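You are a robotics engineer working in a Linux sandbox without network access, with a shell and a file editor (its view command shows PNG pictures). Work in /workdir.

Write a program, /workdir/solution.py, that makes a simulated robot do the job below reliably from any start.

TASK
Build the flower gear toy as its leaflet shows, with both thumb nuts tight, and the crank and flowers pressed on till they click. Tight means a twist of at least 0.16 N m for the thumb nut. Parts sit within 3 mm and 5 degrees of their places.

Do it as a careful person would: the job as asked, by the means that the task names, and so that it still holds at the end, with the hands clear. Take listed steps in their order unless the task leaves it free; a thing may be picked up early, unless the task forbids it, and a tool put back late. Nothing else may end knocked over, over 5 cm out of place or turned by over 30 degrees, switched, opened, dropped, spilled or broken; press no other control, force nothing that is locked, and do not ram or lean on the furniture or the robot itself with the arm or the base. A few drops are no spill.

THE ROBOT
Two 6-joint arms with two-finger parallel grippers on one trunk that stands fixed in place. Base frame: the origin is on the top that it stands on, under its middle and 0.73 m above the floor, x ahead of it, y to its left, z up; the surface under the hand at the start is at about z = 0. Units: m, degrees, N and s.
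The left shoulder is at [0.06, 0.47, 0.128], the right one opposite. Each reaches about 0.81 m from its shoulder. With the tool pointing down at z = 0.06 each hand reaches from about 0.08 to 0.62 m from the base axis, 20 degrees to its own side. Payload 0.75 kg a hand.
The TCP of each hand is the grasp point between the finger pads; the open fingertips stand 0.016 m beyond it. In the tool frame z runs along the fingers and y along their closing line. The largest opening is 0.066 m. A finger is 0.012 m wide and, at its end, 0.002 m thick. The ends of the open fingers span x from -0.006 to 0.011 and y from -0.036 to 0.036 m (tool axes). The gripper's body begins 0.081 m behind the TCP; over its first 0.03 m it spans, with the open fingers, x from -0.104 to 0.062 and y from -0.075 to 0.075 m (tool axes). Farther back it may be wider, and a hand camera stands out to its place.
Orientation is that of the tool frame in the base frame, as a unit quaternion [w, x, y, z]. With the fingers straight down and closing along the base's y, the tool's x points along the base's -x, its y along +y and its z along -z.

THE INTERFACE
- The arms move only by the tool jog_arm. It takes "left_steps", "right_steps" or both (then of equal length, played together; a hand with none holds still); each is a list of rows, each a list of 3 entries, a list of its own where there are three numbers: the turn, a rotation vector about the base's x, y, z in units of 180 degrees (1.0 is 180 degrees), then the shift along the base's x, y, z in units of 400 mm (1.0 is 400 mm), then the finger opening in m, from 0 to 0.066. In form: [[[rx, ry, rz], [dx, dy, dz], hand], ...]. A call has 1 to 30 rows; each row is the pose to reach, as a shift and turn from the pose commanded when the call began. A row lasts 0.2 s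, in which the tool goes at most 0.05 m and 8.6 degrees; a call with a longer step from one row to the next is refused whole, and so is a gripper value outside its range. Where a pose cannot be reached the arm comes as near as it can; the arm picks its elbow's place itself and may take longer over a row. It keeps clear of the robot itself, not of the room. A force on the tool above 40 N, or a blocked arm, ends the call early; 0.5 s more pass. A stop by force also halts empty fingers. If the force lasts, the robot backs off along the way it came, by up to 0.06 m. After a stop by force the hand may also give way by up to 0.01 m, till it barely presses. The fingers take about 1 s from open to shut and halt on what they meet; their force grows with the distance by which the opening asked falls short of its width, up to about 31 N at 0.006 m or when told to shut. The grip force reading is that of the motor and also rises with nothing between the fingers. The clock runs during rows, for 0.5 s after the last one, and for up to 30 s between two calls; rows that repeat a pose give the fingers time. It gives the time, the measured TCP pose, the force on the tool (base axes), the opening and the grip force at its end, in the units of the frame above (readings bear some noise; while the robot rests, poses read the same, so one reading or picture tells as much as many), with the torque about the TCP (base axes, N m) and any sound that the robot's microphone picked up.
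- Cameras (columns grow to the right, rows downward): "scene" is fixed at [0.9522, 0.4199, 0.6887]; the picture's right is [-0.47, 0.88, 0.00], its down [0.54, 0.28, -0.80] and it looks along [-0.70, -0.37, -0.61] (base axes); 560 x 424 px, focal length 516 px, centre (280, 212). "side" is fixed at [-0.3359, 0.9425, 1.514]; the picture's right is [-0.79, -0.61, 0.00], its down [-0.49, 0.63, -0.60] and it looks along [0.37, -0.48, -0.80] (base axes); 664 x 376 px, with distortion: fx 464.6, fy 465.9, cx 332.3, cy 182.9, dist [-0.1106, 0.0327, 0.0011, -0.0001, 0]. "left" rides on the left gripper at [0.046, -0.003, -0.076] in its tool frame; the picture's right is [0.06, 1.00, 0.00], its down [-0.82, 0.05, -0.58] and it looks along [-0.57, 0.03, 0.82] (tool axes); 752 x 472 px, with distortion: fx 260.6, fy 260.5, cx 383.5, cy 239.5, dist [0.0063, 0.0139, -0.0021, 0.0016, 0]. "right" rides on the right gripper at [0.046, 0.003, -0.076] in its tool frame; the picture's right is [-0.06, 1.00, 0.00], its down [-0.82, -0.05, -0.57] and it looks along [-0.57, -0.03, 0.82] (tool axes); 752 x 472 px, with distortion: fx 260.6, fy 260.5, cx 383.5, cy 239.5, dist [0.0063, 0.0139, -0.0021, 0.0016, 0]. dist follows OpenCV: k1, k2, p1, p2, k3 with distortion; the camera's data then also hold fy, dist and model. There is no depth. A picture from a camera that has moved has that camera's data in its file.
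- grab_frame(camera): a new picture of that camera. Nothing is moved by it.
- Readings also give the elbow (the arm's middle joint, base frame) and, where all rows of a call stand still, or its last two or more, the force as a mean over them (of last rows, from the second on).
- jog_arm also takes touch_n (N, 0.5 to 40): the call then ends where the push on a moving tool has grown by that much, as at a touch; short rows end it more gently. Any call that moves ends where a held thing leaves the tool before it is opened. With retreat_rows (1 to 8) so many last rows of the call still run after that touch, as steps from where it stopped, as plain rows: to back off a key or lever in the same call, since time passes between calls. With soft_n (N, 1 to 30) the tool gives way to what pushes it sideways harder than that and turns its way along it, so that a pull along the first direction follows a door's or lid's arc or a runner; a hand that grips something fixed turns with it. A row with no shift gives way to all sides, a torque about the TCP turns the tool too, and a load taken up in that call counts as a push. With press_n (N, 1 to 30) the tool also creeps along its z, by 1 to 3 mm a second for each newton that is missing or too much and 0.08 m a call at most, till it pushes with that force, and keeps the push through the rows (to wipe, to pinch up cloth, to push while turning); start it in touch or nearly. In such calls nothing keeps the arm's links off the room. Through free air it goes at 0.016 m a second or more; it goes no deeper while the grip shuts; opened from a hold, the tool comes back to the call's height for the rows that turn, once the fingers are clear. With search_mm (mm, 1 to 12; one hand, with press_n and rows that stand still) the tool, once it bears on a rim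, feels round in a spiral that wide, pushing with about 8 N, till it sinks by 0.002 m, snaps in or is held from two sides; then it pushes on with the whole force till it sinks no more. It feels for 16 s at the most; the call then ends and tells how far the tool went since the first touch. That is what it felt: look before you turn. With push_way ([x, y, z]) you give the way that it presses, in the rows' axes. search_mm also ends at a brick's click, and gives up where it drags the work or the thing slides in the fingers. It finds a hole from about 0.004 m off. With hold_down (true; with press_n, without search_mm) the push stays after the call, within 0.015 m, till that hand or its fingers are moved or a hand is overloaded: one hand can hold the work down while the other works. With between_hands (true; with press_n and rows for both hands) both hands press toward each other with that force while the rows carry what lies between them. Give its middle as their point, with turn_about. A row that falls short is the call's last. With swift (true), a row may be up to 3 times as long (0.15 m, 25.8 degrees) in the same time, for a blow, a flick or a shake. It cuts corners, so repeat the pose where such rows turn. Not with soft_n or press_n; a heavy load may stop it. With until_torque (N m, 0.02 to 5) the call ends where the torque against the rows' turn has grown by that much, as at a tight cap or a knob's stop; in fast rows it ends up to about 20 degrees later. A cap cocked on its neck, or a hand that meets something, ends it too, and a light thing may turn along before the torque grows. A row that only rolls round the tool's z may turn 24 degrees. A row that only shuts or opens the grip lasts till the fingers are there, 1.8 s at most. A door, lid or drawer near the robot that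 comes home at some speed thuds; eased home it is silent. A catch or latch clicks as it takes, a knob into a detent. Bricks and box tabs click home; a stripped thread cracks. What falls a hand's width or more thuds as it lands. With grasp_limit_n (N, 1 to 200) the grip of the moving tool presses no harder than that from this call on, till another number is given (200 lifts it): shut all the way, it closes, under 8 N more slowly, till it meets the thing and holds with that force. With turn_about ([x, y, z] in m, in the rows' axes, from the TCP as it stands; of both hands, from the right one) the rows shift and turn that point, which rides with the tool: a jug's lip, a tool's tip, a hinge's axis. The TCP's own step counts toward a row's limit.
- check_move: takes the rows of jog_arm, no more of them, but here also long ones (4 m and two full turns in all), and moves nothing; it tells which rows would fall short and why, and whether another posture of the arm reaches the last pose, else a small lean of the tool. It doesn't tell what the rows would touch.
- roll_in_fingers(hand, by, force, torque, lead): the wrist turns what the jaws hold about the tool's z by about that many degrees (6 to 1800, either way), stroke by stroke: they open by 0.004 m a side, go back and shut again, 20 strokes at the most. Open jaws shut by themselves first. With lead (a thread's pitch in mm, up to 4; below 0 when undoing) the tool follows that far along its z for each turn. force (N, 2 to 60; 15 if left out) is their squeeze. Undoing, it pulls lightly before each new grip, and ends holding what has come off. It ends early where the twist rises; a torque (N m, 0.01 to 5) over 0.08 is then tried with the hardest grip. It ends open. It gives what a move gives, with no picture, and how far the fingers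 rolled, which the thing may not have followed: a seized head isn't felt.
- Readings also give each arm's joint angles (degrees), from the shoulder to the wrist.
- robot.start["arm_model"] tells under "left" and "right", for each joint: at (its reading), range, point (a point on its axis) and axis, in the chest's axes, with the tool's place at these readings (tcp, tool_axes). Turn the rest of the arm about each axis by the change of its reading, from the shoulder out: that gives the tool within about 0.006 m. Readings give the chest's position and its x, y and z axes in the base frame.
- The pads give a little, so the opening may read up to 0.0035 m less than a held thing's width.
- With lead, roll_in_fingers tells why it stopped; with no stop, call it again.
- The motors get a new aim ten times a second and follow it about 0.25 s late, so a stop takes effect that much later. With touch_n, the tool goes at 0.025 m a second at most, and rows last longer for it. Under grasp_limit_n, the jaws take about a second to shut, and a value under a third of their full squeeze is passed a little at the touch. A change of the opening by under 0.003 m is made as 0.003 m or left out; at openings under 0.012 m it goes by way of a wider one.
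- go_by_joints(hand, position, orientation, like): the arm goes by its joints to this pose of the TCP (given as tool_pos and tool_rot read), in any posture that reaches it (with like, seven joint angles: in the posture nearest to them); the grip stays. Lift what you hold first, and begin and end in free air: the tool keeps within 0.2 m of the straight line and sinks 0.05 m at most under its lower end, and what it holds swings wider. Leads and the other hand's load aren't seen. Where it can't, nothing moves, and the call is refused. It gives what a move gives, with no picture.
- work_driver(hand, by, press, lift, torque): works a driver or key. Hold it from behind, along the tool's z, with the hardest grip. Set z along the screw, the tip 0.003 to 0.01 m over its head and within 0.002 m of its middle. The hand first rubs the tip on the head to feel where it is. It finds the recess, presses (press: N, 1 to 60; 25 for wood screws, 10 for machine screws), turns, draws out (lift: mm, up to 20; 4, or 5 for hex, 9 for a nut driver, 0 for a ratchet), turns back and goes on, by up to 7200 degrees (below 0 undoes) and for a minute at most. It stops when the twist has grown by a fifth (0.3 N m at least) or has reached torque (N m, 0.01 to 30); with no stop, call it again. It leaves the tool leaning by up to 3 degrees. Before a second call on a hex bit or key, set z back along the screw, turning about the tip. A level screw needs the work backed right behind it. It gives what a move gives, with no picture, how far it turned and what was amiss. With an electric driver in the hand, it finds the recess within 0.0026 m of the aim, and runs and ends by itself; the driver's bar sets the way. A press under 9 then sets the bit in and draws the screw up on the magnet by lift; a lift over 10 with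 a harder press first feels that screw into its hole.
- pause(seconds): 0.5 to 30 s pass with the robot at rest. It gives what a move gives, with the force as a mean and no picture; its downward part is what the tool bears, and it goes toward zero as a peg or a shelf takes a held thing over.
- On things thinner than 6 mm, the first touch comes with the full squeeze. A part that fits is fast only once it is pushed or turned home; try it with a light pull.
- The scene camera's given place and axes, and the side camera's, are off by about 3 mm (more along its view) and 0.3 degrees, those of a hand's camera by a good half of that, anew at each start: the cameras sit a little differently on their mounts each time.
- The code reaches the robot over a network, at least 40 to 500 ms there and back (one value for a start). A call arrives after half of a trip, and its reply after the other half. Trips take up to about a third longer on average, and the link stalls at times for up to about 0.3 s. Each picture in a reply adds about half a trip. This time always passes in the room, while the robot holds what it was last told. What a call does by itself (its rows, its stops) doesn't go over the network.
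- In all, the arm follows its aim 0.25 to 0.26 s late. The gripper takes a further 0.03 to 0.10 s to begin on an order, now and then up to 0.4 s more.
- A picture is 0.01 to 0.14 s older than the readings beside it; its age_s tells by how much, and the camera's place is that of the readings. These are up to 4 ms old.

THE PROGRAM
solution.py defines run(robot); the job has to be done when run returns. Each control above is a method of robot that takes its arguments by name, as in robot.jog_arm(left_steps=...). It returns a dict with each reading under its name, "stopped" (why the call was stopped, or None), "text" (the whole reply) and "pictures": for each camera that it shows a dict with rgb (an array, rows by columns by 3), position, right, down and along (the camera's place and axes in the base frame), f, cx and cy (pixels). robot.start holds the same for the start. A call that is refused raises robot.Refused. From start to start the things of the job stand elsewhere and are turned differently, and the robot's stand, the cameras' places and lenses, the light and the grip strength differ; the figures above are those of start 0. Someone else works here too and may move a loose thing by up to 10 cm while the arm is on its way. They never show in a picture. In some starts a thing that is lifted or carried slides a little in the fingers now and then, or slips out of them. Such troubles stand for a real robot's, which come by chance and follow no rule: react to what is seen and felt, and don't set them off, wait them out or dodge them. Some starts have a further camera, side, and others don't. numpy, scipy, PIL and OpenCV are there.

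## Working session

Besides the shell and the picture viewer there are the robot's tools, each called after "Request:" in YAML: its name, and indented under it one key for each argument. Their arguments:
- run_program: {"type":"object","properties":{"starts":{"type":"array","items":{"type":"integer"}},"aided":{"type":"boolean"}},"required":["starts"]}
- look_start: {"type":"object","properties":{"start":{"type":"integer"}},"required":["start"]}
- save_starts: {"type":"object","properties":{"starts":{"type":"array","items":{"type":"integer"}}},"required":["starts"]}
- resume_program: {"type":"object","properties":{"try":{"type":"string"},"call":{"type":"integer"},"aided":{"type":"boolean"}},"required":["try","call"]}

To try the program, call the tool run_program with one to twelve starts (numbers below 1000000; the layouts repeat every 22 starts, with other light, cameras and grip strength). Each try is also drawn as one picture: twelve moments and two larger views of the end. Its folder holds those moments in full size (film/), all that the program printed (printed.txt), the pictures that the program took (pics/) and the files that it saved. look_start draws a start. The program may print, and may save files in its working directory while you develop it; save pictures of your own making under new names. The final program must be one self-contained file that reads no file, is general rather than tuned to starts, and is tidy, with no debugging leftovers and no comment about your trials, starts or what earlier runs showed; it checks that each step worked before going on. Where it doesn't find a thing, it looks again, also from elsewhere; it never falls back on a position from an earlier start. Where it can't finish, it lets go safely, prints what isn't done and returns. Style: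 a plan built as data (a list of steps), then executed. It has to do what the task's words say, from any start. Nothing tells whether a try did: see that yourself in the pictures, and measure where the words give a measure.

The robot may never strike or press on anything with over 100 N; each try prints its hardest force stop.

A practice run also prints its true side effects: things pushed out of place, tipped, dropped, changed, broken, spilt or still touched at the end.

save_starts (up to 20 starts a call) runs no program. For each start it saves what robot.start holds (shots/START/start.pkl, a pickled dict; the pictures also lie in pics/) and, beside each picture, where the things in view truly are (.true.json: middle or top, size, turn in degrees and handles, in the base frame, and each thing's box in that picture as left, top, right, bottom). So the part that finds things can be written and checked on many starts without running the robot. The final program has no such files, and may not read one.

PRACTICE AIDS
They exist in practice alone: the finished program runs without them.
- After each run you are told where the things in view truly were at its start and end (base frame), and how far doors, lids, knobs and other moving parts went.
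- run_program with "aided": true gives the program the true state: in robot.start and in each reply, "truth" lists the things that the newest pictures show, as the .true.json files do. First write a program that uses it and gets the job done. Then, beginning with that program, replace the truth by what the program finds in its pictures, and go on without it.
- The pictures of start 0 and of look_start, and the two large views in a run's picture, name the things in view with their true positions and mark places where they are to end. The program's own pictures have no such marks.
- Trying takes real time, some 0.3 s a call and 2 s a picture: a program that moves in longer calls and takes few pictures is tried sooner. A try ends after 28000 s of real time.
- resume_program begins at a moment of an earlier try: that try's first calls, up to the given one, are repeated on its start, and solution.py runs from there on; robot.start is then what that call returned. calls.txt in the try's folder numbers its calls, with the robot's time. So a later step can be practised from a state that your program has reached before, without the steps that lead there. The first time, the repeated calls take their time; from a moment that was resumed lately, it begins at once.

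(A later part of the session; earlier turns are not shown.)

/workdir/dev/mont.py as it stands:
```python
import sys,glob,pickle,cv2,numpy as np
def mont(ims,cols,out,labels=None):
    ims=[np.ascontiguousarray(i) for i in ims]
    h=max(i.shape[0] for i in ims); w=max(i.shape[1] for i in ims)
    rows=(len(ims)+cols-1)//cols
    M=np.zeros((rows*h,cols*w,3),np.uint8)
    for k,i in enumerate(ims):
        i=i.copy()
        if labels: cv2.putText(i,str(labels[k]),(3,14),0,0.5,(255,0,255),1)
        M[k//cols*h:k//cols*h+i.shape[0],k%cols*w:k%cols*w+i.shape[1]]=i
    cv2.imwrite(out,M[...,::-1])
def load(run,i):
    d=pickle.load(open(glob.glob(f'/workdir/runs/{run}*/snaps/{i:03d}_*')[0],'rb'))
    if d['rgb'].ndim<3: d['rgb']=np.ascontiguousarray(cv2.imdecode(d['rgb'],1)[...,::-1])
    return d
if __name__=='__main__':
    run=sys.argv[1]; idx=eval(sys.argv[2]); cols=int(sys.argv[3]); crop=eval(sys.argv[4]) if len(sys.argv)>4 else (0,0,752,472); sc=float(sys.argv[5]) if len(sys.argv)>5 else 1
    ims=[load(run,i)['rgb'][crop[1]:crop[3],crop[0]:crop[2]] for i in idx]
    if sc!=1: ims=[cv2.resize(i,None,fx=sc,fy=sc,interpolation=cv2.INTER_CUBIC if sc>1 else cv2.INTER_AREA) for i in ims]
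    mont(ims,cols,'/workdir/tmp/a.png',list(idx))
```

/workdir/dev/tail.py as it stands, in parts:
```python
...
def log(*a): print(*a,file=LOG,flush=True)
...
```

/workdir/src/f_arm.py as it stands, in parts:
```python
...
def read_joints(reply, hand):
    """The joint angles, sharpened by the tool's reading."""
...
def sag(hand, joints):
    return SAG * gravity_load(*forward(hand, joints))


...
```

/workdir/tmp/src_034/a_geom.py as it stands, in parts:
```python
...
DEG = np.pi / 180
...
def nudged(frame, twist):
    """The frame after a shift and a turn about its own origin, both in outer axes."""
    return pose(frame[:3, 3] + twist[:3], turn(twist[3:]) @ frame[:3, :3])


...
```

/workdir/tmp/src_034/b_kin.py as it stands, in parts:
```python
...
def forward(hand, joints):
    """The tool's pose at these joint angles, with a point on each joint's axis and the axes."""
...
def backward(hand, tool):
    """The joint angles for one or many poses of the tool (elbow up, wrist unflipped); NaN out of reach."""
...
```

Request:
resume_program:
  try: "036_start62"
  call: 246
  aided: true

```text
start 62: the program ran to its end; ended at 1716 s after 672 calls; force stops 0; side effects: none; picture: runs/037_start62/film.png
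truly, at the start (base frame, m): gear toy base middle [0.275, -0.012, 0.027], turned -92.0 degrees; green hub gear middle [0.288, 0.223, 0.034], turned 176.0 degrees; red hub gear middle [0.418, 0.364, 0.034], turned 86.0 degrees; yellow hub gear middle [0.281, 0.335, 0.034], turned 7.0 degrees; blue hub gear middle [0.38, 0.215, 0.034], turned -39.0 degrees; pink hub gear middle [0.385, 0.29, 0.034], turned -22.0 degrees; bridge strip middle [0.401, -0.042, 0.018], turned -84.0 degrees; gift sign middle [0.23, -0.417, 0.026], turned -90.0 degrees; green crank middle [0.408, -0.293, 0.025], turned -22.0 degrees; red flower middle [0.18, -0.392, 0.016], turned -93.0 degrees; yellow flower middle [0.323, -0.273, 0.028], turned 93.0 degrees; blue flower middle [0.274, -0.373, 0.028], turned 30.0 degrees; pink flower middle [0.352, -0.219, 0.017], turned -176.0 degrees; thumb nut middle [0.237, -0.223, 0.013], turned 0.0 degrees; thumb nut middle [0.179, -0.362, 0.013], turned 81.0 degrees; flower board middle [0.305, -0.357, 0.012], turned -90.0 degrees
truly, at the end (base frame, m): gear toy base middle [0.261, -0.029, 0.027], turned -97.0 degrees; green hub gear middle [0.284, 0.063, 0.041], turned -162.0 degrees; red hub gear middle [0.278, 0.012, 0.041], turned 83.0 degrees; yellow hub gear middle [0.272, -0.036, 0.041], turned 8.0 degrees; blue hub gear middle [0.266, -0.081, 0.041], turned -37.0 degrees; pink hub gear middle [0.261, -0.124, 0.041], turned -42.0 degrees; bridge strip middle [0.272, -0.03, 0.041], turned -97.0 degrees; gift sign middle [0.23, -0.417, 0.026], turned -90.0 degrees; green crank middle [0.408, -0.293, 0.025], turned -22.0 degrees; red flower middle [0.179, -0.393, 0.016], turned -92.0 degrees; yellow flower middle [0.323, -0.273, 0.028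], turned 93.0 degrees; blue flower middle [0.274, -0.373, 0.028], turned 30.0 degrees; pink flower middle [0.352, -0.219, 0.017], turned -176.0 degrees; thumb nut middle [0.283, 0.103, 0.057], turned -22.0 degrees; thumb nut middle [0.256, -0.169, 0.051], turned -47.0 degrees; flower board middle [0.305, -0.357, 0.012], turned -90.0 degrees
fit nut left: the left nut did not stay on its stud
fit nut left: the left nut was not found
fit nut left: the left nut was not found
fit nut left: the left nut was not found
fit nut left: the left nut was not found
fit nut left: the left nut was not found
fit nut left: the left nut was not found
GAVE UP at 13 fit_nut ['left']
```

```bash
cd /workdir && grep -n "STEP 13" runs/037_start62/log.txt; awk '/STEP 13/,0' runs/037_start62/log.txt | cut -c1-190 | head -110
```

```text
70:STEP 13 fit_nut ['left'] call 371 t 658.4 real 337 cpu 15
STEP 13 fit_nut ['left'] call 371 t 658.4 real 337 cpu 15
  plan 16.8 3 legs, checks 97
 leg right hold 27.0 from [ 241.84 -227.47   13.01] tilt4 yaw89 to [ 150.   -196.5    13.52] tilt0 yaw90 (40.0, 35.0)
  look 22 {'base': True, 'flower': True} 4.4
  before 0.58 [ 0.36  0.31 -0.35  0.55 -0.51  0.48]
  grasp [ 0.2   1.32  0.45 -0.12  0.17  0.13] width 25.0 27.0
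  look 23 {'base': True, 'flower': True} 2.3
  held 0.50 [-0.65 -0.15 -1.34  0.28  0.89 -0.45]
  laid at -1.0222632335311221 [-0.2, 0.1, 10.0]
  look 24 {'base': True, 'flower': True} 1.0
  lies 0.59 [ 0.02  0.94  0.35 -0.45 -1.56 -0.36]
  plan 19.3 2 legs, checks 21
 leg left hold 27.0 from [ 149.47 -197.76   11.28] tilt41 yaw-90 to [310. 290.  17.] tilt50 yaw0 (40.0, 35.0)
  look 25 {'base': True, 'flower': True} 0.8
  before 0.72 [-0.   -1.39  1.13  0.95 -2.99 -0.93]
  grasp [-2.75 -0.49  1.07 -0.13 -0.18  0.24] width 25.0 27.0
  look 26 {'base': True, 'gear b': True} 9.3
  held 0.68 [ 0.37 -0.26 -0.95 -0.91  1.58  3.33]
  laid at 0.8226768986233779 [1.3, 0.0, 9.3]
  look 27 {'base': True, 'gear b': True} 2.0
  lies 0.75 [-0.15  0.66  0.14  0.08  0.25 -3.31]
  plan 10.1 1 legs, checks 2
 leg left hold 27.0 from [306.92 289.3   18.18] tilt1 yaw-33 to [294.93 111.15  44.4 ] tilt0 yaw-37 (40.0, 35.0)
  look 28 {'gear b': True} 1.1
  before 0.75 [-0.73 -0.16 -0.07 -1.33 -1.38 -2.38]
  grasp [ 1.05 -2.71  1.64 -0.16  0.26  0.46] width 25.0 27.0
  look 29 {'base': True, 'gear b': True} 1.6
  held 0.78 [-0.23  0.05  1.47 -0.01  4.94 -4.19]
  look 30 {'base': True, 'gear b': True} 4.0
  held 0.82 [-0.05 -0.01  0.1   0.04  0.11 -0.88]
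  peck [-0. -0.] [-2.19 -3.98  8.24 -0.19  0.02 -0.75] [-0.6, -2.7, 13.8]
  first turn 8.23800898848559 4.605186189077578 157.80997012466372
  look 31 {'base': True, 'gear b': True} 3.3
  nut 0.15 6.662500000000001 7.341906976487856
  look 32 {'base': True, 'flower': True, 'gear b': True} 2.7
  look 33 {'base': True, 'flower': True, 'gear b': True} 0.6
  look 34 {'base': True, 'gear b': True} 1.9
  inspected 0.16 [-3.34  0.98  5.6   8.43 10.73 20.63]
TROUBLE fit_nut ('left',) call 416 the left nut did not stay on its stud 
  look 35 {'base': True, 'flower': True, 'gear b': True} 0.4
  look 36 {'base': True, 'gear b': True} 1.2
  look 37 {'base': True, 'gear b': True} 0.5
  look 38 {'base': True, 'gear b': True} 3.3
  look 39 {'base': True, 'gear b': True} 2.0
  look 40 {'base': True, 'gear b': True} 2.5
  look 41 {'base': True, 'gear b': True} 1.3
  base again {'base': True, 'gear board': True}
  look 42 {'base': True, 'gear b': True} 0.7
  base again {'base': True, 'gear board': True}
  look 43 {'base': True, 'gear b': True} 2.6
  look 44 {'base': True, 'flower': True} 2.6
  look 45 {'base': True, 'gear b': True} 2.2
spot [298.  98.  30.] 0.00 left nut False
  look 46 {'base': True, 'gear b': True} 7.4
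  look 47 {'base': True, 'flower': True, 'gear b': True} 2.3
  look 48 {'base': True, 'gear b': True} 0.4
spot [250. 114.  10.] 0.00 left nut False
  look 49 {'base': True, 'gear b': True} 3.8
  look 50 {'base': True, 'flower': True, 'gear b': True} 1.1
  look 51 {'base': True, 'gear b': True} 2.0
spot [278. 106.  30.] 0.16 left nut (array([285.02, 108.09,  38.82]), 102)
  look 52 {'base': True, 'flower': True, 'gear b': True} 1.5
  look 53 {'base': True, 'gear b': True} 1.4
  look 54 {'base': True, 'gear b': True} 0.6
  look 55 {'base': True, 'gear b': True} 4.3
  look 56 {'base': True, 'gear b': True} 0.6
  look 57 {'base': True, 'gear b': True} 2.6
  look 58 {'base': True, 'gear b': True} 1.8
  base again {'base': True, 'gear board': True}
  look 59 {'base': True, 'gear b': True} 0.7
  base again {'base': True, 'gear board': True}
  look 60 {'base': True, 'gear b': True} 3.2
  look 61 {'base': True, 'flower': True} 1.3
  look 62 {'base': True, 'gear b': True} 1.6
spot [298.  98.  30.] 0.00 left nut False
  look 63 {'base': True, 'flower': True, 'gear b': True} 2.9
  look 64 {'flower': True} 2.2
  look 65 {'base': True, 'flower': True} 1.2
  look 66 {'base': True, 'flower': True, 'gear b': True} 13.9
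  look 67 {'base': True, 'flower': True} 8.1
  look 68 {'base': True, 'flower': True} 3.5
  look 69 {'base': True, 'flower': True} 7.9
  look 70 {'base': True, 'flower': True} 8.2
  look 71 {'base': True, 'gear b': True} 4.1
  look 72 {'base': True, 'gear b': True} 1.2
  look 73 {'base': True, 'gear b': True} 7.3
spot [298.  94.  30.] 0.16 left nut (array([282.33,  75.57,  34.5 ]), 177)
  look 74 {'base': True, 'gear b': True} 2.8
  look 75 {'base': True, 'flower': True, 'gear b': True} 2.8
  look 76 {'base': True, 'gear b': True} 0.7
spot [290. 118.  30.] 0.18 left nut (array([293.42, 118.23,  40.42]), 47)
TROUBLE fit_nut ('left',) call 506 the left nut was not found 
  look 77 {'base': True, 'flower': True, 'gear b': True} 0.8
  look 78 {'gear b': True} 0.0
  look 79 {'base': True, 'gear b': True} 1.6
  look 80 {'base': True, 'flower': True, 'gear b': True} 3.9
  look 81 {'base': True, 'gear b': True} 0.5
  look 82 {'base': True, 'gear b': True} 3.8
  look 83 {'base': True, 'gear b': True} 1.9
  base again {'base': True, 'gear board': True}
  look 84 {'base': True, 'gear b': True} 0.7
  base again {'base': True, 'gear board': True}
  look 85 {'base': True, 'gear b': True} 4.0
  look 86 {'base': True, 'flower': True} 1.1
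  look 87 {'base': True, 'gear b': True} 1.1
spot [298.  98.  30.] 0.00 left nut False
  look 88 {'base': True, 'flower': True, 'gear b': True} 2.4
  look 89 {'base': True, 'gear b': True} 0.6
  look 90 {'base': True, 'gear b': True} 2.5
  look 91 {'base': True, 'gear b': True} 1.7
```

```bash
cd /workdir/dev && python3 mont.py 037_start62 "[29,30,31,33,34,46]" 3 "(176,60,576,360)" 1.2; python3 - <<'E'
import pickle
for i in [21,22,28,29,30,31,32,33,34,41,42]:
    import glob
    d=pickle.load(open(glob.glob(f'/workdir/runs/037_start62/snaps/{i:03d}_*')[0],'rb'))
    print(i,d['read'][d['cam']+'_tool_pos'],[(t['name'][-4:],t['centre'],t['yaw'],t['tilt']) for t in d['truth'] if 'nut' in t['name'] or 'base' in t['name']])
L=pickle.load(open('/workdir/runs/037_start62/log.pkl','rb'))
for c,n,kw,r in L:
    if 398<=c<=412: print(c,n,len(kw.get('left_steps',[])),{k:v for k,v in kw.items() if 'steps' not in k},r['left_tool_pos'],r['left_force'],r['left_width'],r['left_joint angles'],r['stopped'])
E
```

```text
21 [0.2598, -0.1722, 0.0597] [('base', [0.261, -0.029, 0.027], -97.0, 0), (' nut', [0.237, -0.223, 0.013], 0.0, 90), (' nut', [0.256, -0.169, 0.051], -47.0, 0)]
22 [0.2409, -0.2241, 0.0519] [('base', [0.261, -0.029, 0.027], -97.0, 0), (' nut', [0.237, -0.223, 0.013], 0.0, 90), (' nut', [0.256, -0.169, 0.051], -47.0, 0)]
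28 [0.3018, 0.2854, 0.067] [('base', [0.261, -0.029, 0.027], -97.0, 0), (' nut', [0.303, 0.287, 0.024], 160.0, 0), (' nut', [0.256, -0.169, 0.051], -47.0, 0)]
29 [0.2888, 0.1095, 0.0922] [('base', [0.261, -0.029, 0.027], -97.0, 0), (' nut', [0.29, 0.107, 0.078], -110.0, 5), (' nut', [0.256, -0.169, 0.051], -47.0, 0)]
30 [0.2868, 0.1085, 0.0842] [('base', [0.261, -0.029, 0.027], -97.0, 0), (' nut', [0.289, 0.106, 0.071], -114.0, 1), (' nut', [0.256, -0.169, 0.051], -47.0, 0)]
31 [0.2847, 0.1072, 0.0688] [('base', [0.261, -0.029, 0.027], -97.0, 0), (' nut', [0.283, 0.103, 0.057], -22.0, 44), (' nut', [0.256, -0.169, 0.051], -47.0, 0)]
32 [0.2847, 0.0583, 0.1897] [('base', [0.261, -0.029, 0.027], -97.0, 0), (' nut', [0.283, 0.103, 0.057], -22.0, 44), (' nut', [0.256, -0.169, 0.051], -47.0, 0)]
33 [0.2859, 0.121, 0.1224] [('base', [0.261, -0.029, 0.027], -97.0, 0), (' nut', [0.283, 0.103, 0.057], -22.0, 44), (' nut', [0.256, -0.169, 0.051], -47.0, 0)]
34 [0.2812, 0.1032, 0.1234] [('base', [0.261, -0.029, 0.027], -97.0, 0), (' nut', [0.283, 0.103, 0.057], -22.0, 44), (' nut', [0.256, -0.169, 0.051], -47.0, 0)]
41 [0.3635, 0.3248, 0.1879] [('base', [0.261, -0.029, 0.027], -97.0, 0), (' nut', [0.283, 0.103, 0.057], -22.0, 44), (' nut', [0.256, -0.169, 0.051], -47.0, 0)]
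42 [0.2921, 0.4425, 0.1901] [('base', [0.261, -0.029, 0.027], -97.0, 0), (' nut', [0.283, 0.103, 0.057], -22.0, 44), (' nut', [0.256, -0.169, 0.051], -47.0, 0)]
398 jog_arm 1 {} [0.2993, 0.2868, 0.0363] [2.8, -0.7, 6.4] 0.025 [35.3, 1.8, 0.0, 127.6, 4.1, 50.6, -1.3] None
399 jog_arm 7 {} [0.298, 0.2854, 0.0571] [0.2, -0.8, -5.5] 0.025 [35.6, -0.9, 0.0, 125.9, 4.1, 54.9, -1.1] None
400 jog_arm 20 {} [0.2888, 0.1095, 0.0922] [0.7, -0.8, 3.3] 0.025 [56.3, 17.7, 0.0, 92.6, 2.9, 70.5, 104.8] None
402 jog_arm 3 {} [0.2868, 0.1085, 0.0842] [-4.6, 7.7, -1.4] 0.025 [58.7, 19.0, 0.0, 92.2, -1.9, 70.8, 105.0] None
404 jog_arm 11 {} [0.2863, 0.1067, 0.0718] [-0.6, -2.7, 13.8] 0.025 [59.0, 20.0, 0.0, 93.2, -2.2, 68.7, 104.0] None
405 jog_arm 22 {'until_torque': 0.15} [0.2857, 0.1086, 0.0683] [-1.9, 1.5, 11.5] 0.025 [58.9, 20.4, 0.0, 93.4, -2.1, 68.8, -157.8] None
406 jog_arm 1 {} [0.2855, 0.1088, 0.0684] [-2.5, 4.7, -2.4] 0.025 [59.0, 20.4, 0.0, 93.4, -2.2, 68.8, -157.9] None
407 jog_arm 1 {} [0.2849, 0.1083, 0.0685] [-0.6, -0.1, 0.8] 0.043 [59.1, 20.4, 0.0, 93.4, -2.2, 68.8, -157.7] None
408 jog_arm 12 {} [0.2847, 0.1072, 0.0688] [-0.8, 0.2, 0.2] 0.043 [59.1, 20.4, 0.0, 93.3, -2.1, 68.8, 104.5] None
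410 jog_arm 7 {} [0.282, 0.1026, 0.0986] [-0.2, -0.1, -5.4] 0.043 [59.6, 18.8, 0.0, 89.6, -1.6, 74.0, 104.2] None
411 jog_arm 9 {} [0.2847, 0.0583, 0.1897] [-6.3, 9.0, -4.5] 0.066 [60.2, 22.9, 0.0, 65.6, 2.8, 92.2, 60.6] None
```

View /workdir/tmp/a.png

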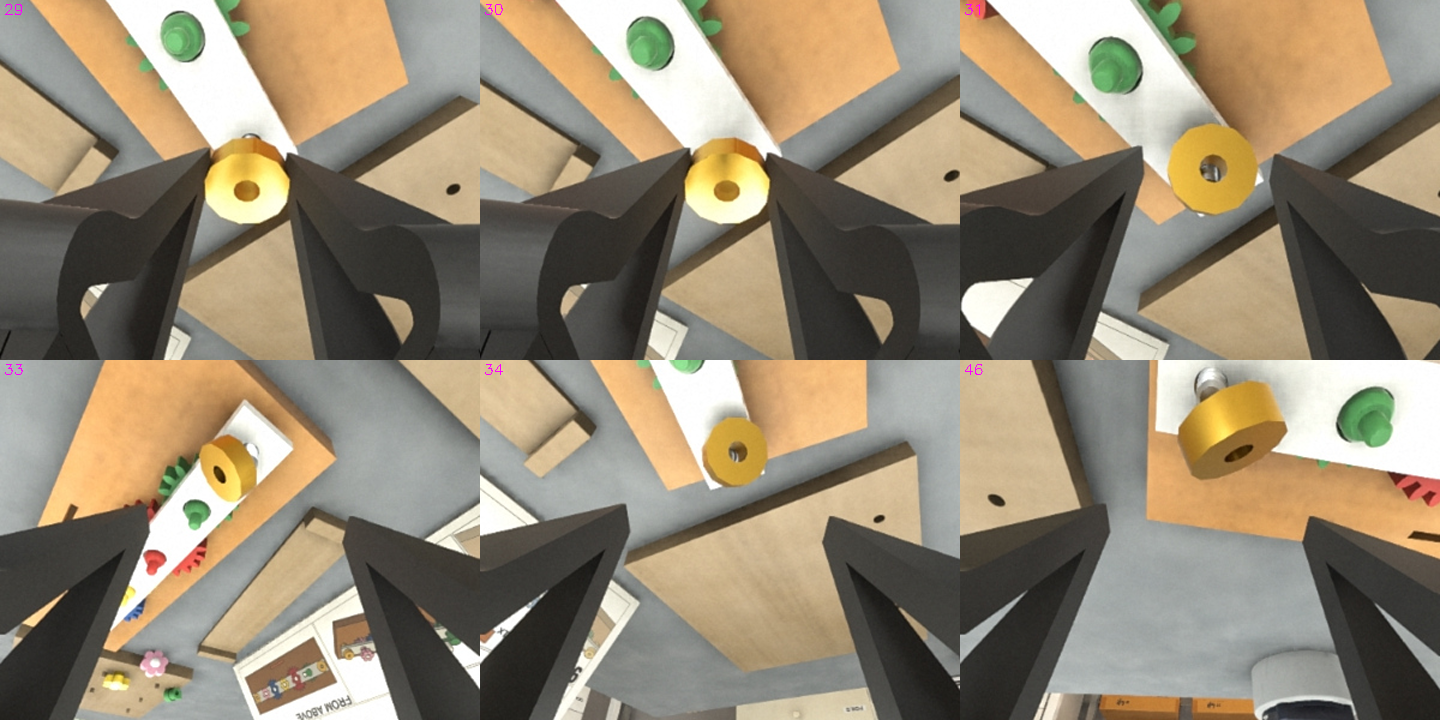

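```bash
cd /workdir && cat src/f_arm.py; grep -B1 -h "first turn" runs/03[1-7]*/log.txt | grep -v "^--" | paste - - | sed 's/  */ /g' | cut -c1-170 | awk '{print}' | tail -75
```

```text
from e_survey import *


# ---------------------------------------------------------------- moving an arm

SAG = np.array([0, -0.15, -0.09, 0, -0.8, 0]) * DEG
STICK, STICK_BY_LOAD = np.array([[0.1, 0.17, 0.42, 0.15, 0.2, 0.2], [0, 0.08, 0, 0, 0, 0]]) * DEG
STIFFNESS = np.array([43.0, 265.0, 380.0, 78.0, 37.0, 10.4]) * 1000
OPEN = 66.0


def read_pose(reply, hand):
    w, x, y, z = reply[hand + "_tool_rot"]
    return pose(np.array(reply[hand + "_tool_pos"]) * 1000, Rotation.from_quat([x, y, z, w]).as_matrix())


def read_joints(reply, hand):
    """The joint angles, sharpened by the tool's reading."""
    joints = np.delete(reply[hand + "_joint angles"], 2) * DEG
    tool, points, lines = forward(hand, joints)
    trust = 1 / np.r_[[0.08] * 3, [0.04 * DEG] * 3, [0.035 * DEG] * 6]
    rows = np.r_[jacobian(tool[:3, 3], points, lines), np.eye(6)] * trust[:, None]
    return joints + np.linalg.lstsq(rows, np.r_[twist_between(tool, read_pose(reply, hand)), np.zeros(6)] * trust,
                                    rcond=None)[0]


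def sag(hand, joints):
    return SAG * gravity_load(*forward(hand, joints))


def sticking(hand, joints):
    return STICK + STICK_BY_LOAD * np.abs(gravity_load(*forward(hand, joints)))


class Arm:
    """One arm. It keeps track of its aim, which leads the soft joints by their sag and their sticking."""

    def __init__(self, robot, hand, survey):
        self.robot, self.hand, self.survey = robot, hand, survey
        self.grip, self.clicked = OPEN, False
        self.take(robot.start)
        self.aim = self.joints.copy()
        self.seats = []

    def take(self, reply):
        self.reply = reply
        self.joints = read_joints(reply, self.hand)
        self.width = reply[self.hand + "_width"] * 1000
        self.clicked |= any(sound in str(reply.get("heard")) for sound in ("snap", "click"))

    @property
    def tool(self):
        return self.survey.tool(self.hand, self.joints)

    def joints_for(self, tool):
        return self.survey.joints_for(self.hand, tool)

    def send(self, aims, grip=None, swing=8.3, **options):
        """Plays aims (joint angles), one a row. Gives why it was stopped, or None."""
        self.grip = self.grip if grip is None else float(np.clip(grip, 0, OPEN))
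        aims = [row for last, aim in zip([self.aim] + aims, aims) for row in joint_path(self.hand, last, aim, 48.0, swing)]
        for first in range(0, len(aims), 30):
            start, part = forward(self.hand, self.aim)[0], aims[first:first + 30]
            twists = [twist_between(start, forward(self.hand, aim)[0]) for aim in part]
            rows = [[list(twist[3:] / np.pi), list(twist[:3] / 400), self.grip / 1000] for twist in twists]
            self.take(self.robot.jog_arm(**{self.hand + "_steps": rows}, **options))
            self.aim = part[-1]
            if self.reply["stopped"] or "out of reach" in self.reply["text"]:
                self.aim = self.joints + sag(self.hand, self.joints)
                return self.reply["stopped"] or "it fell short"
        return None

    def reset_aim(self):
        """Sets the aim outright, where a call has left it unknown."""
        self.aim = np.clip(self.joints + sag(self.hand, self.joints), *JOINT_RANGE)
        aim = forward(self.hand, self.aim)[0]
        x, y, z, w = Rotation.from_matrix(aim[:3, :3]).as_quat()
        self.take(self.robot.go_by_joints(hand=self.hand, position=list(aim[:3, 3] / 1000), orientation=[w, x, y, z],
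                                          like=list(np.insert(self.aim, 2, 0) / DEG)))

    def follow(self, path, grip=None, rest=1, **options):
        """Leads the joints along a path of readings."""
        last, aims = self.joints, []
        lead = self.aim - last - sag(self.hand, last)
        for joints in path:
            most = sticking(self.hand, joints)
            lead, last = np.clip(lead + 3 * (joints - last), -most, most), joints
            aims.append(joints + sag(self.hand, joints) + lead)
        return self.send(aims + aims[-1:] * rest, grip, **options)

    def bearing(self, point, force):
        """The aim that winds the joints' springs so as to push plumb down on a point. Their friction takes up about 6 N."""
        _, points, lines = forward(self.hand, self.joints + self.survey.offsets(self.hand))
        return self.joints + sag(self.hand, self.joints) - force * jacobian(point, points, lines)[2] / STIFFNESS

    @property
    def rolled(self):
        """The last joint's angle, counted clockwise as seen along the tool."""
        return -SIDE[self.hand] * self.joints[5]

    def roll(self, angle, pace=22.0, **options):
        """Turns the last joint alone to this angle, by pace degrees a row. Gives why it was stopped, or None."""
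        return self.send([np.r_[self.aim[:5], -SIDE[self.hand] * angle]], swing=pace, **options)

    def relax(self, grip=None):
        """Lets the joints' springs go slack where the arm stands."""
        self.send([self.joints + sag(self.hand, self.joints)], grip)

    @property
    def twist(self):
        """The torque with which the tool turns clockwise."""
        return float(-self.tool[:3, 2] @ self.reply[self.hand + "_moment"])

    def look(self):
        picture = self.robot.grab_frame(camera=self.hand)["pictures"][self.hand]
        camera, seat = reported_pose(picture), CAMERA_SEAT[self.hand]
        self.seats.append(twist_between(seat, inverse(read_pose(self.reply, self.hand)) @ camera))
        self.joints = backward(self.hand, camera @ inverse(nudged(seat, np.mean(self.seats, 0))))
        return View(self.hand, picture, self.joints, self.width)


def joint_path(hand, start, end, stride=40.0, swing=7.0):
    """Steps straight through the joints' space, none too long for a row."""
    count = 1
    while True:
        path = [start + (end - start) * k / count for k in range(count + 1)]
        tools = [forward(hand, joints)[0] for joints in path]
        twists = np.array([twist_between(a, b) for a, b in zip(tools, tools[1:])])
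        over = max(np.linalg.norm(twists[:, :3], axis=1).max() / stride, np.linalg.norm(twists[:, 3:], axis=1).max() / (swing * DEG))
        if over <= 1:
            return path[1:]
        count = max(count + 1, int(count * over))
 peck [-0. -0.] [ 0.64 -1.38 8.26 -0.04 -0.11 0.02] [-2.3, -2.3, 15.5]	 first turn 8.261245849981528 2.932822928041695 157.48571776204616
 peck [-0. -0.] [-0.18 -0.23 7.84 -0.05 0.16 -0.03] [-4.9, -6.0, 15.1]	 first turn 7.8438486188837615 6.614895110350908 157.39380787483137
 peck [-0. -0.] [ 0.21 -0.03 8.02 -0.09 -0.04 -0.3 ] [-5.8, 6.0, 11.5]	 first turn 8.022789884676044 6.242334902221515 157.9781852000278
 peck [-0. -0.] [-0.84 -0.19 7.84 -0.2 0.3 0.22] [-4.4, -6.1, 11.7]	 first turn 7.840189856565587 5.979124747606804 157.50880397632275
 peck [-0. -0.] [-1.19 -2.54 7.85 -0.37 0.14 -0.43] [-0.8, -0.5, 14.2]	 first turn 7.8521594830533274 0.523114327143233 157.46464855094598
 peck [-0.3 -0. ] [ 0.06 0.56 8.16 0.01 0.16 -0.06] [-0.8, 0.8, 19.2]	 first turn 8.164379991635684 6.133980500743434 157.3729365285598
 peck [-0. -0.] [-0.3 -1.24 7.52 -0.44 -0.03 -0.01] [-2.8, -2.9, 14.7]	 first turn 7.51926218695386 6.173285169302055 157.75559811821154
 peck [-0. -0.] [-0.72 0.02 7.96 0.21 0.17 -0.29] [0.4, -1.3, 13.0]	 first turn 7.961409085523165 6.496748028578452 157.68364054886754
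 peck [-0. -0.] [-1. -0.75 7.77 0.07 0.17 0.05] [-6.9, -8.3, 14.6]	 first turn 7.766128697929915 6.185713292210494 157.50294371571633
 peck [-0. -0.] [-1.47 1.5 8.07 -0.12 0.04 -0.37] [-2.3, 3.4, 15.6]	 first turn 8.072899481278945 3.366213941476474 157.90995628844942
 peck [0.3 0.3] [ 0.07 0.23 7.47 -0.02 -0.03 0.12] [-1.9, -2.7, 15.0]	 first turn 7.470004470918802 5.969303661310626 157.29249838392226
 peck [-0. -0.] [-0.31 0.58 8.05 0.16 -0.07 -0.16] [-2.8, 4.9, 13.0]	 first turn 8.046843606341362 7.063707103680947 157.51248298631168
 peck [-0. -0.] [ 0.28 -0.44 7.82 0.02 0.03 -0.12] [-4.4, -6.1, 14.9]	 first turn 7.82373262961125 6.84457160058755 157.62776576488315
 peck [-0. -0.] [ 0.46 0.99 7.37 -0.47 -0.34 0. ] [-2.1, 1.5, 13.7]	 first turn 7.371466813245647 6.543056212679147 157.77682726975354
 peck [-0. -0.] [-0.97 -0.97 7.5 -0.06 0.22 -0.04] [-3.6, -3.0, 17.1]	 first turn 7.500833957004218 5.706733991035094 157.51830658227618
 peck [-0. -0.] [-0.18 0.08 7.92 -0.01 0.2 -0.04] [0.8, -0.4, 13.8]	 first turn 7.923122781081652 5.820069117495542 157.17981657303594
 peck [-0. -0.] [-1.24 -0.03 7.48 -0.18 0.1 0.27] [0.1, -1.7, 16.0]	 first turn 7.478303797296299 5.415531179941652 157.33087614479194
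 peck [-0. -0.] [-0.88 0.66 7.82 0.22 0.17 -0.02] [-2.4, 3.0, 14.8]	 first turn 7.82452696038748 5.569590966939636 157.49715522666702
 peck [-0. -0.] [-1.26 -0.11 7.29 -0. 0.23 0.02] [-0.9, -0.8, 17.2]	 first turn 7.289366904429578 6.204650029219586 157.8199418976649
 peck [-0.3 -0. ] [-0.55 0.02 7.82 -0.09 0.06 -0.05] [-4.7, 9.0, 14.4]	 first turn 7.823113466043651 5.496415805433877 157.87878738512032
 peck [-0. -0.] [-0.89 -0.34 7.78 -0.08 0.11 -0.07] [0.5, -0.5, 19.0]	 first turn 7.783530813927733 4.693133277379275 157.3901304494959
 peck [-0. -0.] [-0.21 0.77 7.75 0.15 0. -0.38] [-6.0, 10.1, 13.9]	 first turn 7.74797063338756 4.937575374190793 158.0775777254327
 peck [ 0.3 -0. ] [-0.07 -0.61 7.32 -0.11 0.12 -0.12] [0.3, 0.0, 16.2]	 first turn 7.318600010209757 4.422570114986584 157.50941941193838
 peck [ 0.3 -0. ] [ 0.09 -0.45 7.65 -0.24 -0.08 -0.23] [-6.1, -7.6, 14.1]	 first turn 7.647520815545455 6.030535052753024 157.41994372878455
 peck [-0. -0.] [ 0.93 0.26 7.33 0.05 0.06 -0.19] [-4.6, 7.4, 11.8]	 first turn 7.32759033859444 6.5734673817867915 157.9818507795291
 peck [-0.3 -0. ] [-0.65 -0.66 7.85 0. -0.05 -0.42] [-0.3, 0.1, 13.9]	 first turn 7.849086567706976 6.041582609857848 158.1135324071916
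 peck [-0. -0.] [-0.42 -0.65 7.75 -0.06 0.24 -0.05] [-2.8, -3.8, 15.5]	 first turn 7.746257060723927 3.144196024584865 157.28129656650387
 peck [-0. -0.] [ 0.34 0.83 7.77 -0.1 -0. 0.07] [-0.2, -0.3, 15.2]	 first turn 7.773884487850815 6.78752886243759 157.69837043877502
 peck [-0. -0.] [-0.47 -0.5 7.78 0.01 0.11 -0.11] [-2.8, -1.1, 12.2]	 first turn 7.78133000727572 6.170645384849188 157.85387874225603
 peck [-0. -0.] [ 0.26 1.14 7.88 0.17 0.07 -0.1 ] [-1.9, 1.5, 13.6]	 first turn 7.880889730894268 6.602602305776429 157.47213010793712
 peck [-0.3 -0. ] [-0.19 -0.15 7.32 -0.01 -0.15 0.04] [-4.4, -5.2, 9.9]	 first turn 7.322442542519731 5.936931817167171 157.82624317496456
 peck [-0. -0.] [ 0.1 -0.78 8.03 -0.13 0.01 -0.13] [-1.2, 3.2, 15.9]	 first turn 8.031014150809213 4.0676183794055945 157.49168394596745
 peck [-0. -0.] [ 0.63 -1.05 8.03 0.2 -0.06 -0.34] [-3.9, -5.3, 13.2]	 first turn 8.025200037223492 5.925109021639166 157.34258535723828
 peck [-0. -0.] [-0.43 0.46 7.81 0.2 -0.08 -0.13] [-0.1, 2.4, 15.3]	 first turn 7.812532401623301 6.590287276781702 157.7856539518938
 peck [ 0.6 -0.3] [-0.07 -0.65 7.78 -0.03 0.05 0.22] [-1.9, -0.7, 16.8]	 first turn 7.783326763027468 6.566327370044469 157.42844565946717
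 peck [-0. -0.] [-0.21 -0.02 7.83 0.3 0.08 0.3 ] [-2.9, 2.0, 15.4]	 first turn 7.825254342688673 6.360710094022842 157.483234575911
 peck [-0.3 -0. ] [-0.66 -1.09 7.42 -0.23 -0.34 0.09] [-5.1, -6.3, 14.8]	 first turn 7.424512734742784 1.5363038176911061 156.71515844019254
 peck [-0. -0.] [ 5.29 -8.67 5.56 -0.92 0.07 -0.33] [-1.0, -5.7, 18.6]	 first turn 5.564674197534551 2.2485446176367248 156.73023739541497
 peck [ 0.3 -0.3] [ 0.81 -0.59 7.67 0.08 -0.13 -0.42] [-4.0, -4.8, 13.0]	 first turn 7.669285470413229 6.579719186236716 157.41049139576387
 peck [-0. -0.] [-0.76 0.38 7.83 0.22 0.33 0.09] [-4.9, 6.2, 9.5]	 first turn 7.832828192391176 6.357056199230186 157.49482580530403
 peck [-0. -0.] [-0.07 0.41 7.92 0.08 0.12 -0.05] [-4.9, -5.7, 13.6]	 first turn 7.916706102333158 6.006671366940026 157.52239556651764
 peck [-0. -0.] [-0.87 -0.14 7.87 -0.04 -0.03 -0.49] [-0.1, 2.0, 14.6]	 first turn 7.872002719157571 6.277522481184327 157.7102997781527
 peck [ 0.3 -0. ] [ 0.41 -1.22 7.43 -0.24 0.08 0.24] [-2.6, -3.0, 14.9]	 first turn 7.426029015264895 3.2933176332994663 157.49869937250853
 peck [-0. -0.] [-0.34 -0.52 7.8 -0.4 -0.11 -0.41] [-4.8, 8.5, 14.4]	 first turn 7.795788472760371 5.8112730153032075 157.35279424704072
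 peck [-0. -0.] [-0.55 0.02 7.78 0.11 0.1 -0.12] [-0.4, -0.9, 14.6]	 first turn 7.783361561524835 6.7444759133176575 157.73808599161322
 peck [-0. -0.] [-0.35 -0.01 8.15 0.07 0.15 -0.11] [-4.0, 6.1, 13.6]	 first turn 8.147197292239447 6.106328100987298 157.4996061046939
 peck [-0. -0.] [ 0.4 -0.72 7.93 -0.04 0.1 -0.08] [-3.0, -3.7, 16.0]	 first turn 7.927049153444763 3.883760741587828 157.32368178764412
 peck [-0. -0.] [-1.1 0.54 8.05 0.06 0.12 0.08] [-1.9, 2.0, 12.9]	 first turn 8.053158485278296 4.627782885873998 157.25665431543206
 peck [ 0.3 -0. ] [ 0.5 -0.52 7.9 -0.12 0.01 -0.14] [0.7, -1.2, 17.1]	 first turn 7.903629786668894 5.8475431196901795 157.4087127021651
 peck [-0. -0.] [ 1.01 0.43 7.88 0.23 -0.08 -0.19] [0.5, -0.1, 14.5]	 first turn 7.8815777316150175 6.497216843872273 157.58418850321718
 peck [-0. -0.] [-0.99 -0.49 7.16 -0.15 0.28 -0.17] [-3.9, -5.7, 16.8]	 first turn 7.159159069731082 5.163682803267868 157.40623532844631
 peck [-0. -0.] [-0.94 0.26 8.1 -0.14 0.2 -0.08] [-1.9, 3.3, 14.0]	 first turn 8.101812168289229 6.735149742321127 157.68742132578151
 peck [-0. -0.] [-0.16 0.11 7.91 0.03 -0.12 -0.22] [-3.4, -6.1, 12.3]	 first turn 7.909198639592283 6.127489746837448 157.09452225842523
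 peck [-0. -0.] [-0.77 0.89 7.72 -0.06 0.15 -0.11] [-1.1, -0.8, 14.7]	 first turn 7.71700681489834 6.419578004266512 157.11619367682778
 peck [-0. -0.] [-1.35 -0.16 7.43 -0.13 0.18 0.09] [0.2, -0.4, 11.6]	 first turn 7.432293173486677 5.526608413751553 157.39458492745345
 peck [-0. -0.] [-2.19 -3.98 8.24 -0.19 0.02 -0.75] [-0.6, -2.7, 13.8]	 first turn 8.23800898848559 4.605186189077578 157.80997012466372
```

```bash
cd /workdir/dev && cat > t_aim.py <<'E'
from ovs import *
run,st,hand=sys.argv[1],int(sys.argv[2]),sys.argv[3]; lo,hi=int(sys.argv[4]),int(sys.argv[5])
d=pickle.load(open(f'/workdir/runs/{run}/state{st:02d}.pkl','rb'))
T=forward(hand,d['hands'][hand]['aim'])[0]
for c,n,kw,r in pickle.load(open(f'/workdir/runs/{run}/log.pkl','rb')):
    if c<=d['calls'] or c>hi: continue
    if n=='go_by_joints' and kw['hand']==hand: T=forward(hand,np.delete(kw['like'],2)*DEG)[0]
    elif hand+'_steps' in kw:
        row=kw[hand+'_steps'][-1]; T=nudged(T,np.r_[np.array(row[1])*400,np.array(row[0])*np.pi])
    else: continue
    q=read_joints(r,hand)
    if c>=lo: print(c,n[:3],len(kw.get(hand+'_steps',[])),(q/DEG).round(1),((backward(hand,T)-q-sag(hand,q))/DEG).round(2),r[hand+'_force'],r['stopped'])
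E
python3 t_aim.py 037_start62 12 left 370 412
```

```text
384 jog 21 [ 79.9  39.9  75.   15.   25.7 -19.6] [-0.2   0.64  0.97  0.99 -0.24 -1.  ] [2.3, -1.2, 3.4] None
386 jog 8 [ 80.8  46.1  67.    9.2  27.6 -16.3] [-0.05  0.59  0.44  0.34 -0.03 -0.13] [-2.3, 13.7, 1.6] None
387 jog 1 [ 80.8  46.1  67.    9.2  27.6 -16.3] [-0.05  0.58  0.45  0.37 -0.02 -0.15] [-0.8, 6.8, 0.9] None
388 jog 7 [ 80.8  44.9  65.2   8.1  30.4 -15.1] [-0.07 -1.55  0.38  0.34  0.17 -0.35] [0.2, -3.1, -7.0] None
389 jog 28 [ 23.2  31.   95.1  20.7 101.7  18.7] [-0.26  0.76  0.04 -0.12 -0.21  0.3 ] [2.0, 0.4, 2.2] None
391 jog 13 [23.  32.1 96.8 21.2 97.7 20.9] [-0.29  1.1   0.32 -0.24 -0.68  0.63] [1.3, 0.0, 9.3] None
392 jog 1 [22.9 32.1 96.9 21.4 97.7 20.9] [-0.18  1.09  0.29 -0.43 -0.69  0.71] [3.0, -0.2, 10.6] None
393 jog 7 [ 22.   33.2  90.4  20.8 103.4  21.6] [-0.41  0.72 -0.42 -0.06  0.06  0.28] [-9.1, 2.9, 1.9] None
395 jog 18 [ 35.2  -0.6 123.4   4.   58.7   0.9] [-0.38  0.4   0.28  0.06  0.15  0.02] [1.1, -1.0, 3.3] None
397 jog 8 [ 35.3   1.8 127.6   4.1  50.7  -1.3] [-0.53  0.36  0.27  0.38 -0.11 -0.51] [1.8, -1.1, 3.3] None
398 jog 1 [ 35.3   1.7 127.6   4.1  50.6  -1.3] [-0.52  0.38  0.18  0.39 -0.02 -0.51] [2.8, -0.7, 6.4] None
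399 jog 7 [ 35.6  -0.9 126.    4.1  54.9  -1.1] [-0.37 -0.65 -0.55 -0.13  0.42  0.14] [0.2, -0.8, -5.5] None
400 jog 20 [ 56.3  17.7  92.6   2.9  70.5 104.8] [-0.16  0.32  0.5  -0.11  0.03  0.12] [0.7, -0.8, 3.3] None
402 jog 3 [ 58.7  19.   92.3  -1.9  70.8 105. ] [-0.1   0.46 -0.27 -0.46  0.4   0.15] [-4.6, 7.7, -1.4] None
404 jog 11 [ 59.   20.   93.2  -2.2  68.7 104. ] [-0.57  1.25  0.94 -0.27 -0.36  0.15] [-0.6, -2.7, 13.8] None
405 jog 22 [  58.9   20.3   93.4   -2.1   68.8 -157.8] [-0.48  0.92  0.72 -0.35 -0.45 -0.19] [-1.9, 1.5, 11.5] None
406 jog 1 [  59.    20.3   93.4   -2.2   68.9 -157.9] [-0.04  0.01 -0.01  0.07 -0.07  0.08] [-2.5, 4.7, -2.4] None
407 jog 1 [  59.1   20.3   93.4   -2.2   68.9 -157.7] [-0.14  0.01  0.    0.06 -0.07 -0.13] [-0.6, -0.1, 0.8] None
408 jog 12 [ 59.1  20.3  93.3  -2.1  68.8 104.6] [-0.2  -0.01  0.12 -0.02 -0.01  0.45] [-0.8, 0.2, 0.2] None
410 jog 7 [ 59.6  18.7  89.7  -1.6  74.  104.2] [-0.12 -1.04  0.01 -0.18  0.05  0.16] [-0.2, -0.1, -5.4] None
411 jog 9 [60.2 22.8 65.6  2.8 92.3 60.6] [-0.09  0.45 -0.15  0.01  0.34 -0.14] [-6.3, 9.0, -4.5] None
```

```bash
cd /workdir && python3 - <<'E'
import re,glob,numpy as np,collections
R=collections.defaultdict(list)
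for f in sorted(glob.glob('runs/03[3-7]*/log.txt')):
    step=None;last=None
    for l in open(f):
        if l.startswith('STEP'): step=l.split()[2]+(' crank' if 'crank' in l else '')
        m=re.match(r'\s+(peck \[.*?\]|bear) \[(.*?)\]',l)
        if m: last=np.array(m.group(2).split(),float); continue
        if last is not None and re.match(r'\s+(down|first turn|press|pressed|upright)',l):
            R[step].append((round(float(np.hypot(*last[:2])),1),f[5:16]))
        if not l.startswith('   >>'): last=None
for k,v in R.items(): print(k,len(v),sorted(v)[-7:])
E
cat src/a_geom.py | sed -n 60,178p
```

```text
fit_axle 126 [(1.2, '033_start51'), (1.2, '033_start56'), (1.5, '033_start55'), (1.7, '033_start55'), (2.0, '034_start57'), (2.1, '033_start66'), (2.5, '033_start66')]
fit_gear 128 [(2.8, '033_start66'), (2.8, '033_start66'), (2.8, '034_start77'), (2.9, '033_start66'), (5.0, '034_start60'), (5.2, '033_start51'), (5.9, '034_start64')]
fit_strip 23 [(1.4, '036_start59'), (1.6, '033_start52'), (1.6, '033_start53'), (1.6, '033_start55'), (1.6, '034_start77'), (1.7, '033_start54'), (2.0, '034_start57')]
fit_nut 46 [(1.3, '033_start55'), (1.3, '034_start63'), (1.3, '034_start77'), (1.4, '033_start53'), (1.4, '037_start62'), (4.5, '037_start62'), (10.2, '034_start63')]
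fit_cap 80 [(2.3, '034_start64'), (2.4, '034_start58'), (2.5, '034_start60'), (2.5, '036_start59'), (2.9, '034_start60'), (3.0, '034_start64'), (3.2, '034_start60')]
fit_cap crank 19 [(1.6, '036_start60'), (2.0, '033_start55'), (2.0, '036_start61'), (2.0, '036_start92'), (2.2, '034_start64'), (2.4, '036_start61'), (2.6, '034_start60')]
fit_sign 30 [(2.8, '034_start60'), (2.8, '036_start92'), (3.0, '034_start60'), (3.2, '034_start64'), (3.3, '033_start54'), (3.4, '034_start60'), (3.4, '034_start64')]
    return pose(-frame[:3, 3] @ frame[:3, :3], frame[:3, :3].T)


def placed(frame, points):
    return np.asarray(points, float) @ frame[:3, :3].T + frame[:3, 3]


def shifted(frame, shift):
    return pose(frame[:3, 3] + shift, frame[:3, :3])


def nudged(frame, twist):
    """The frame after a shift and a turn about its own origin, both in outer axes."""
    return pose(frame[:3, 3] + twist[:3], turn(twist[3:]) @ frame[:3, :3])


def twist_between(start, end):
    return np.r_[end[:3, 3] - start[:3, 3], turn_vector(end[:3, :3] @ start[:3, :3].T)]


def cross_matrix(v):
    return np.array([[0, -v[2], v[1]], [v[2], 0, -v[0]], [-v[1], v[0], 0]])


def yaw_of(frame):
    return float(np.arctan2(frame[1, 0], frame[0, 0]))


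def circle(radius, centre=(0, 0), corners=32, start=0.0):
    angles = start + np.arange(corners) * 2 * np.pi / corners
    return np.c_[np.cos(angles), np.sin(angles)] * radius + centre


def oblong(long, wide, centre=(0, 0)):
    return np.array([[-1, -1], [1, -1], [1, 1], [-1, 1]]) * [long / 2, wide / 2] + centre


def lifted(outline, z):
    return np.c_[outline, np.full(len(outline), float(z))]


def along_outline(outline, step):
    """Evenly spaced points of a closed outline, their directions and their sides' numbers."""
    sides = np.roll(outline, -1, 0) - outline
    ends = np.cumsum(np.linalg.norm(sides, axis=1))
    count = max(int(ends[-1] / step), 10)
    at = (np.arange(count) + 0.5) * ends[-1] / count
    side = np.searchsorted(ends, at)
    ways = unit(sides)[side]
    return outline[side] + sides[side] - ways * (ends[side] - at)[:, None], ways, side


Prism = namedtuple("Prism", "outline bottom top tapers white", defaults=((1.0, 1.0), False))


class Shape:
    """A solid of convex prisms along z, with the rims of its holes (outline, z, facing)."""

    def __init__(self, prisms, rims=(), step=1.0):
        self.corners, self.white = [], [prism.white for prism in prisms]
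        planes, self.first, points, ways, faces = [], [], [], [], []
        for outline, bottom, top, tapers, _ in prisms:
            first, sides, centre = len(planes), len(outline), outline.mean(0)
            low, high = (lifted(centre + (outline - centre) * taper, z) for taper, z in zip(tapers, (bottom, top)))
            self.corners.append(np.r_[low, high])
            self.first.append(first)
            outward = unit(np.cross(np.roll(low, -1, 0) - low, high - low))
            planes += list(np.c_[outward, (outward * low).sum(1)]) + [[0, 0, -1, -bottom], [0, 0, 1, top]]
            for ring, cap, sense in ((low, sides, -1), (high, sides + 1, 1)):
                at, way, side = along_outline(ring[:, :2], step)
                points.append(lifted(at, ring[0, 2]))
                ways.append(lifted(way, 0) * sense)
                faces.append(np.c_[np.full(len(side), cap), side] + first)
            count = max(int((top - bottom) / step), 1)
            for share in (np.arange(count) + 0.5) / count:
                points.append(low + share * (high - low))
                ways.append(unit(high - low))
                faces.append(np.c_[np.roll(np.arange(sides), 1), np.arange(sides)] + first)
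        self.planes, self.points = np.array(planes, float), np.concatenate(self.corners)
        self.low, self.high = self.points.min(0), self.points.max(0)
        self.middle = (self.low + self.high) / 2
        self.radius = np.linalg.norm(self.points - self.middle, axis=1).max()
        points, ways, faces = map(np.concatenate, (points, ways, faces))
        beside = self.planes[faces[:, 1], :3] + self.planes[faces[:, 0], :3] * np.where(ways[:, 2:] == 0, -1, 1)
        bare = self.depths(points + 0.02 * beside) < 0
        self.edge_points, self.edge_ways, self.edge_faces = points[bare], ways[bare], faces[bare]
        self.rims = [(lifted(at, z), lifted(way, 0) * -facing, facing)
                     for outline, z, facing in rims for at, way, _ in [along_outline(outline, step)]]

    def depths(self, points):
        """How deep each point lies in the solid; below zero outside it."""
        heights = points @ self.planes[:, :3].T - self.planes[:, 3]
        return -np.maximum.reduceat(heights, self.first, axis=1).min(1)

    def first_hit(self, eye, points):
        """Where the rays from the eye enter the solid: 1 at the point, infinity for a miss."""
        slope = (points - eye) @ self.planes[:, :3].T
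        slope[np.abs(slope) < 1e-9] = 1e-9
        at = (self.planes[:, 3] - self.planes[:, :3] @ eye) / slope
        enter = np.maximum.reduceat(np.where(slope < 0, at, -np.inf), self.first, axis=1)
        leave = np.minimum.reduceat(np.where(slope > 0, at, np.inf), self.first, axis=1)
        return np.where((enter < leave) & (leave > 0), enter, np.inf).min(1)

    def edges(self, eye):
        """The edge points seen from the eye, their directions, and which of them bound the silhouette."""
        facing = (self.planes[:, :3] @ eye > self.planes[:, 3])[self.edge_faces]
        upright = self.edge_ways[:, 2] != 0
        keep = np.where(upright, facing[:, 0] != facing[:, 1], facing.any(1))
        points = [self.edge_points[keep]]
        ways = [(self.edge_ways * np.where(facing[:, 0], 1, -1)[:, None])[keep]]
        for at, way, side in self.rims:
            if (eye[2] - at[0, 2]) * side > 0:
                points.append(at)
                ways.append(way)
        points, ways = np.concatenate(points), np.concatenate(ways)
        distance = np.linalg.norm(points - eye, axis=1)
        hit = self.first_hit(eye, points + 0.05 * unit(np.cross(points - eye, ways)))
        seen = hit > 1 - 0.6 / distance
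        return points[seen], ways[seen], np.isinf(hit[seen])
```

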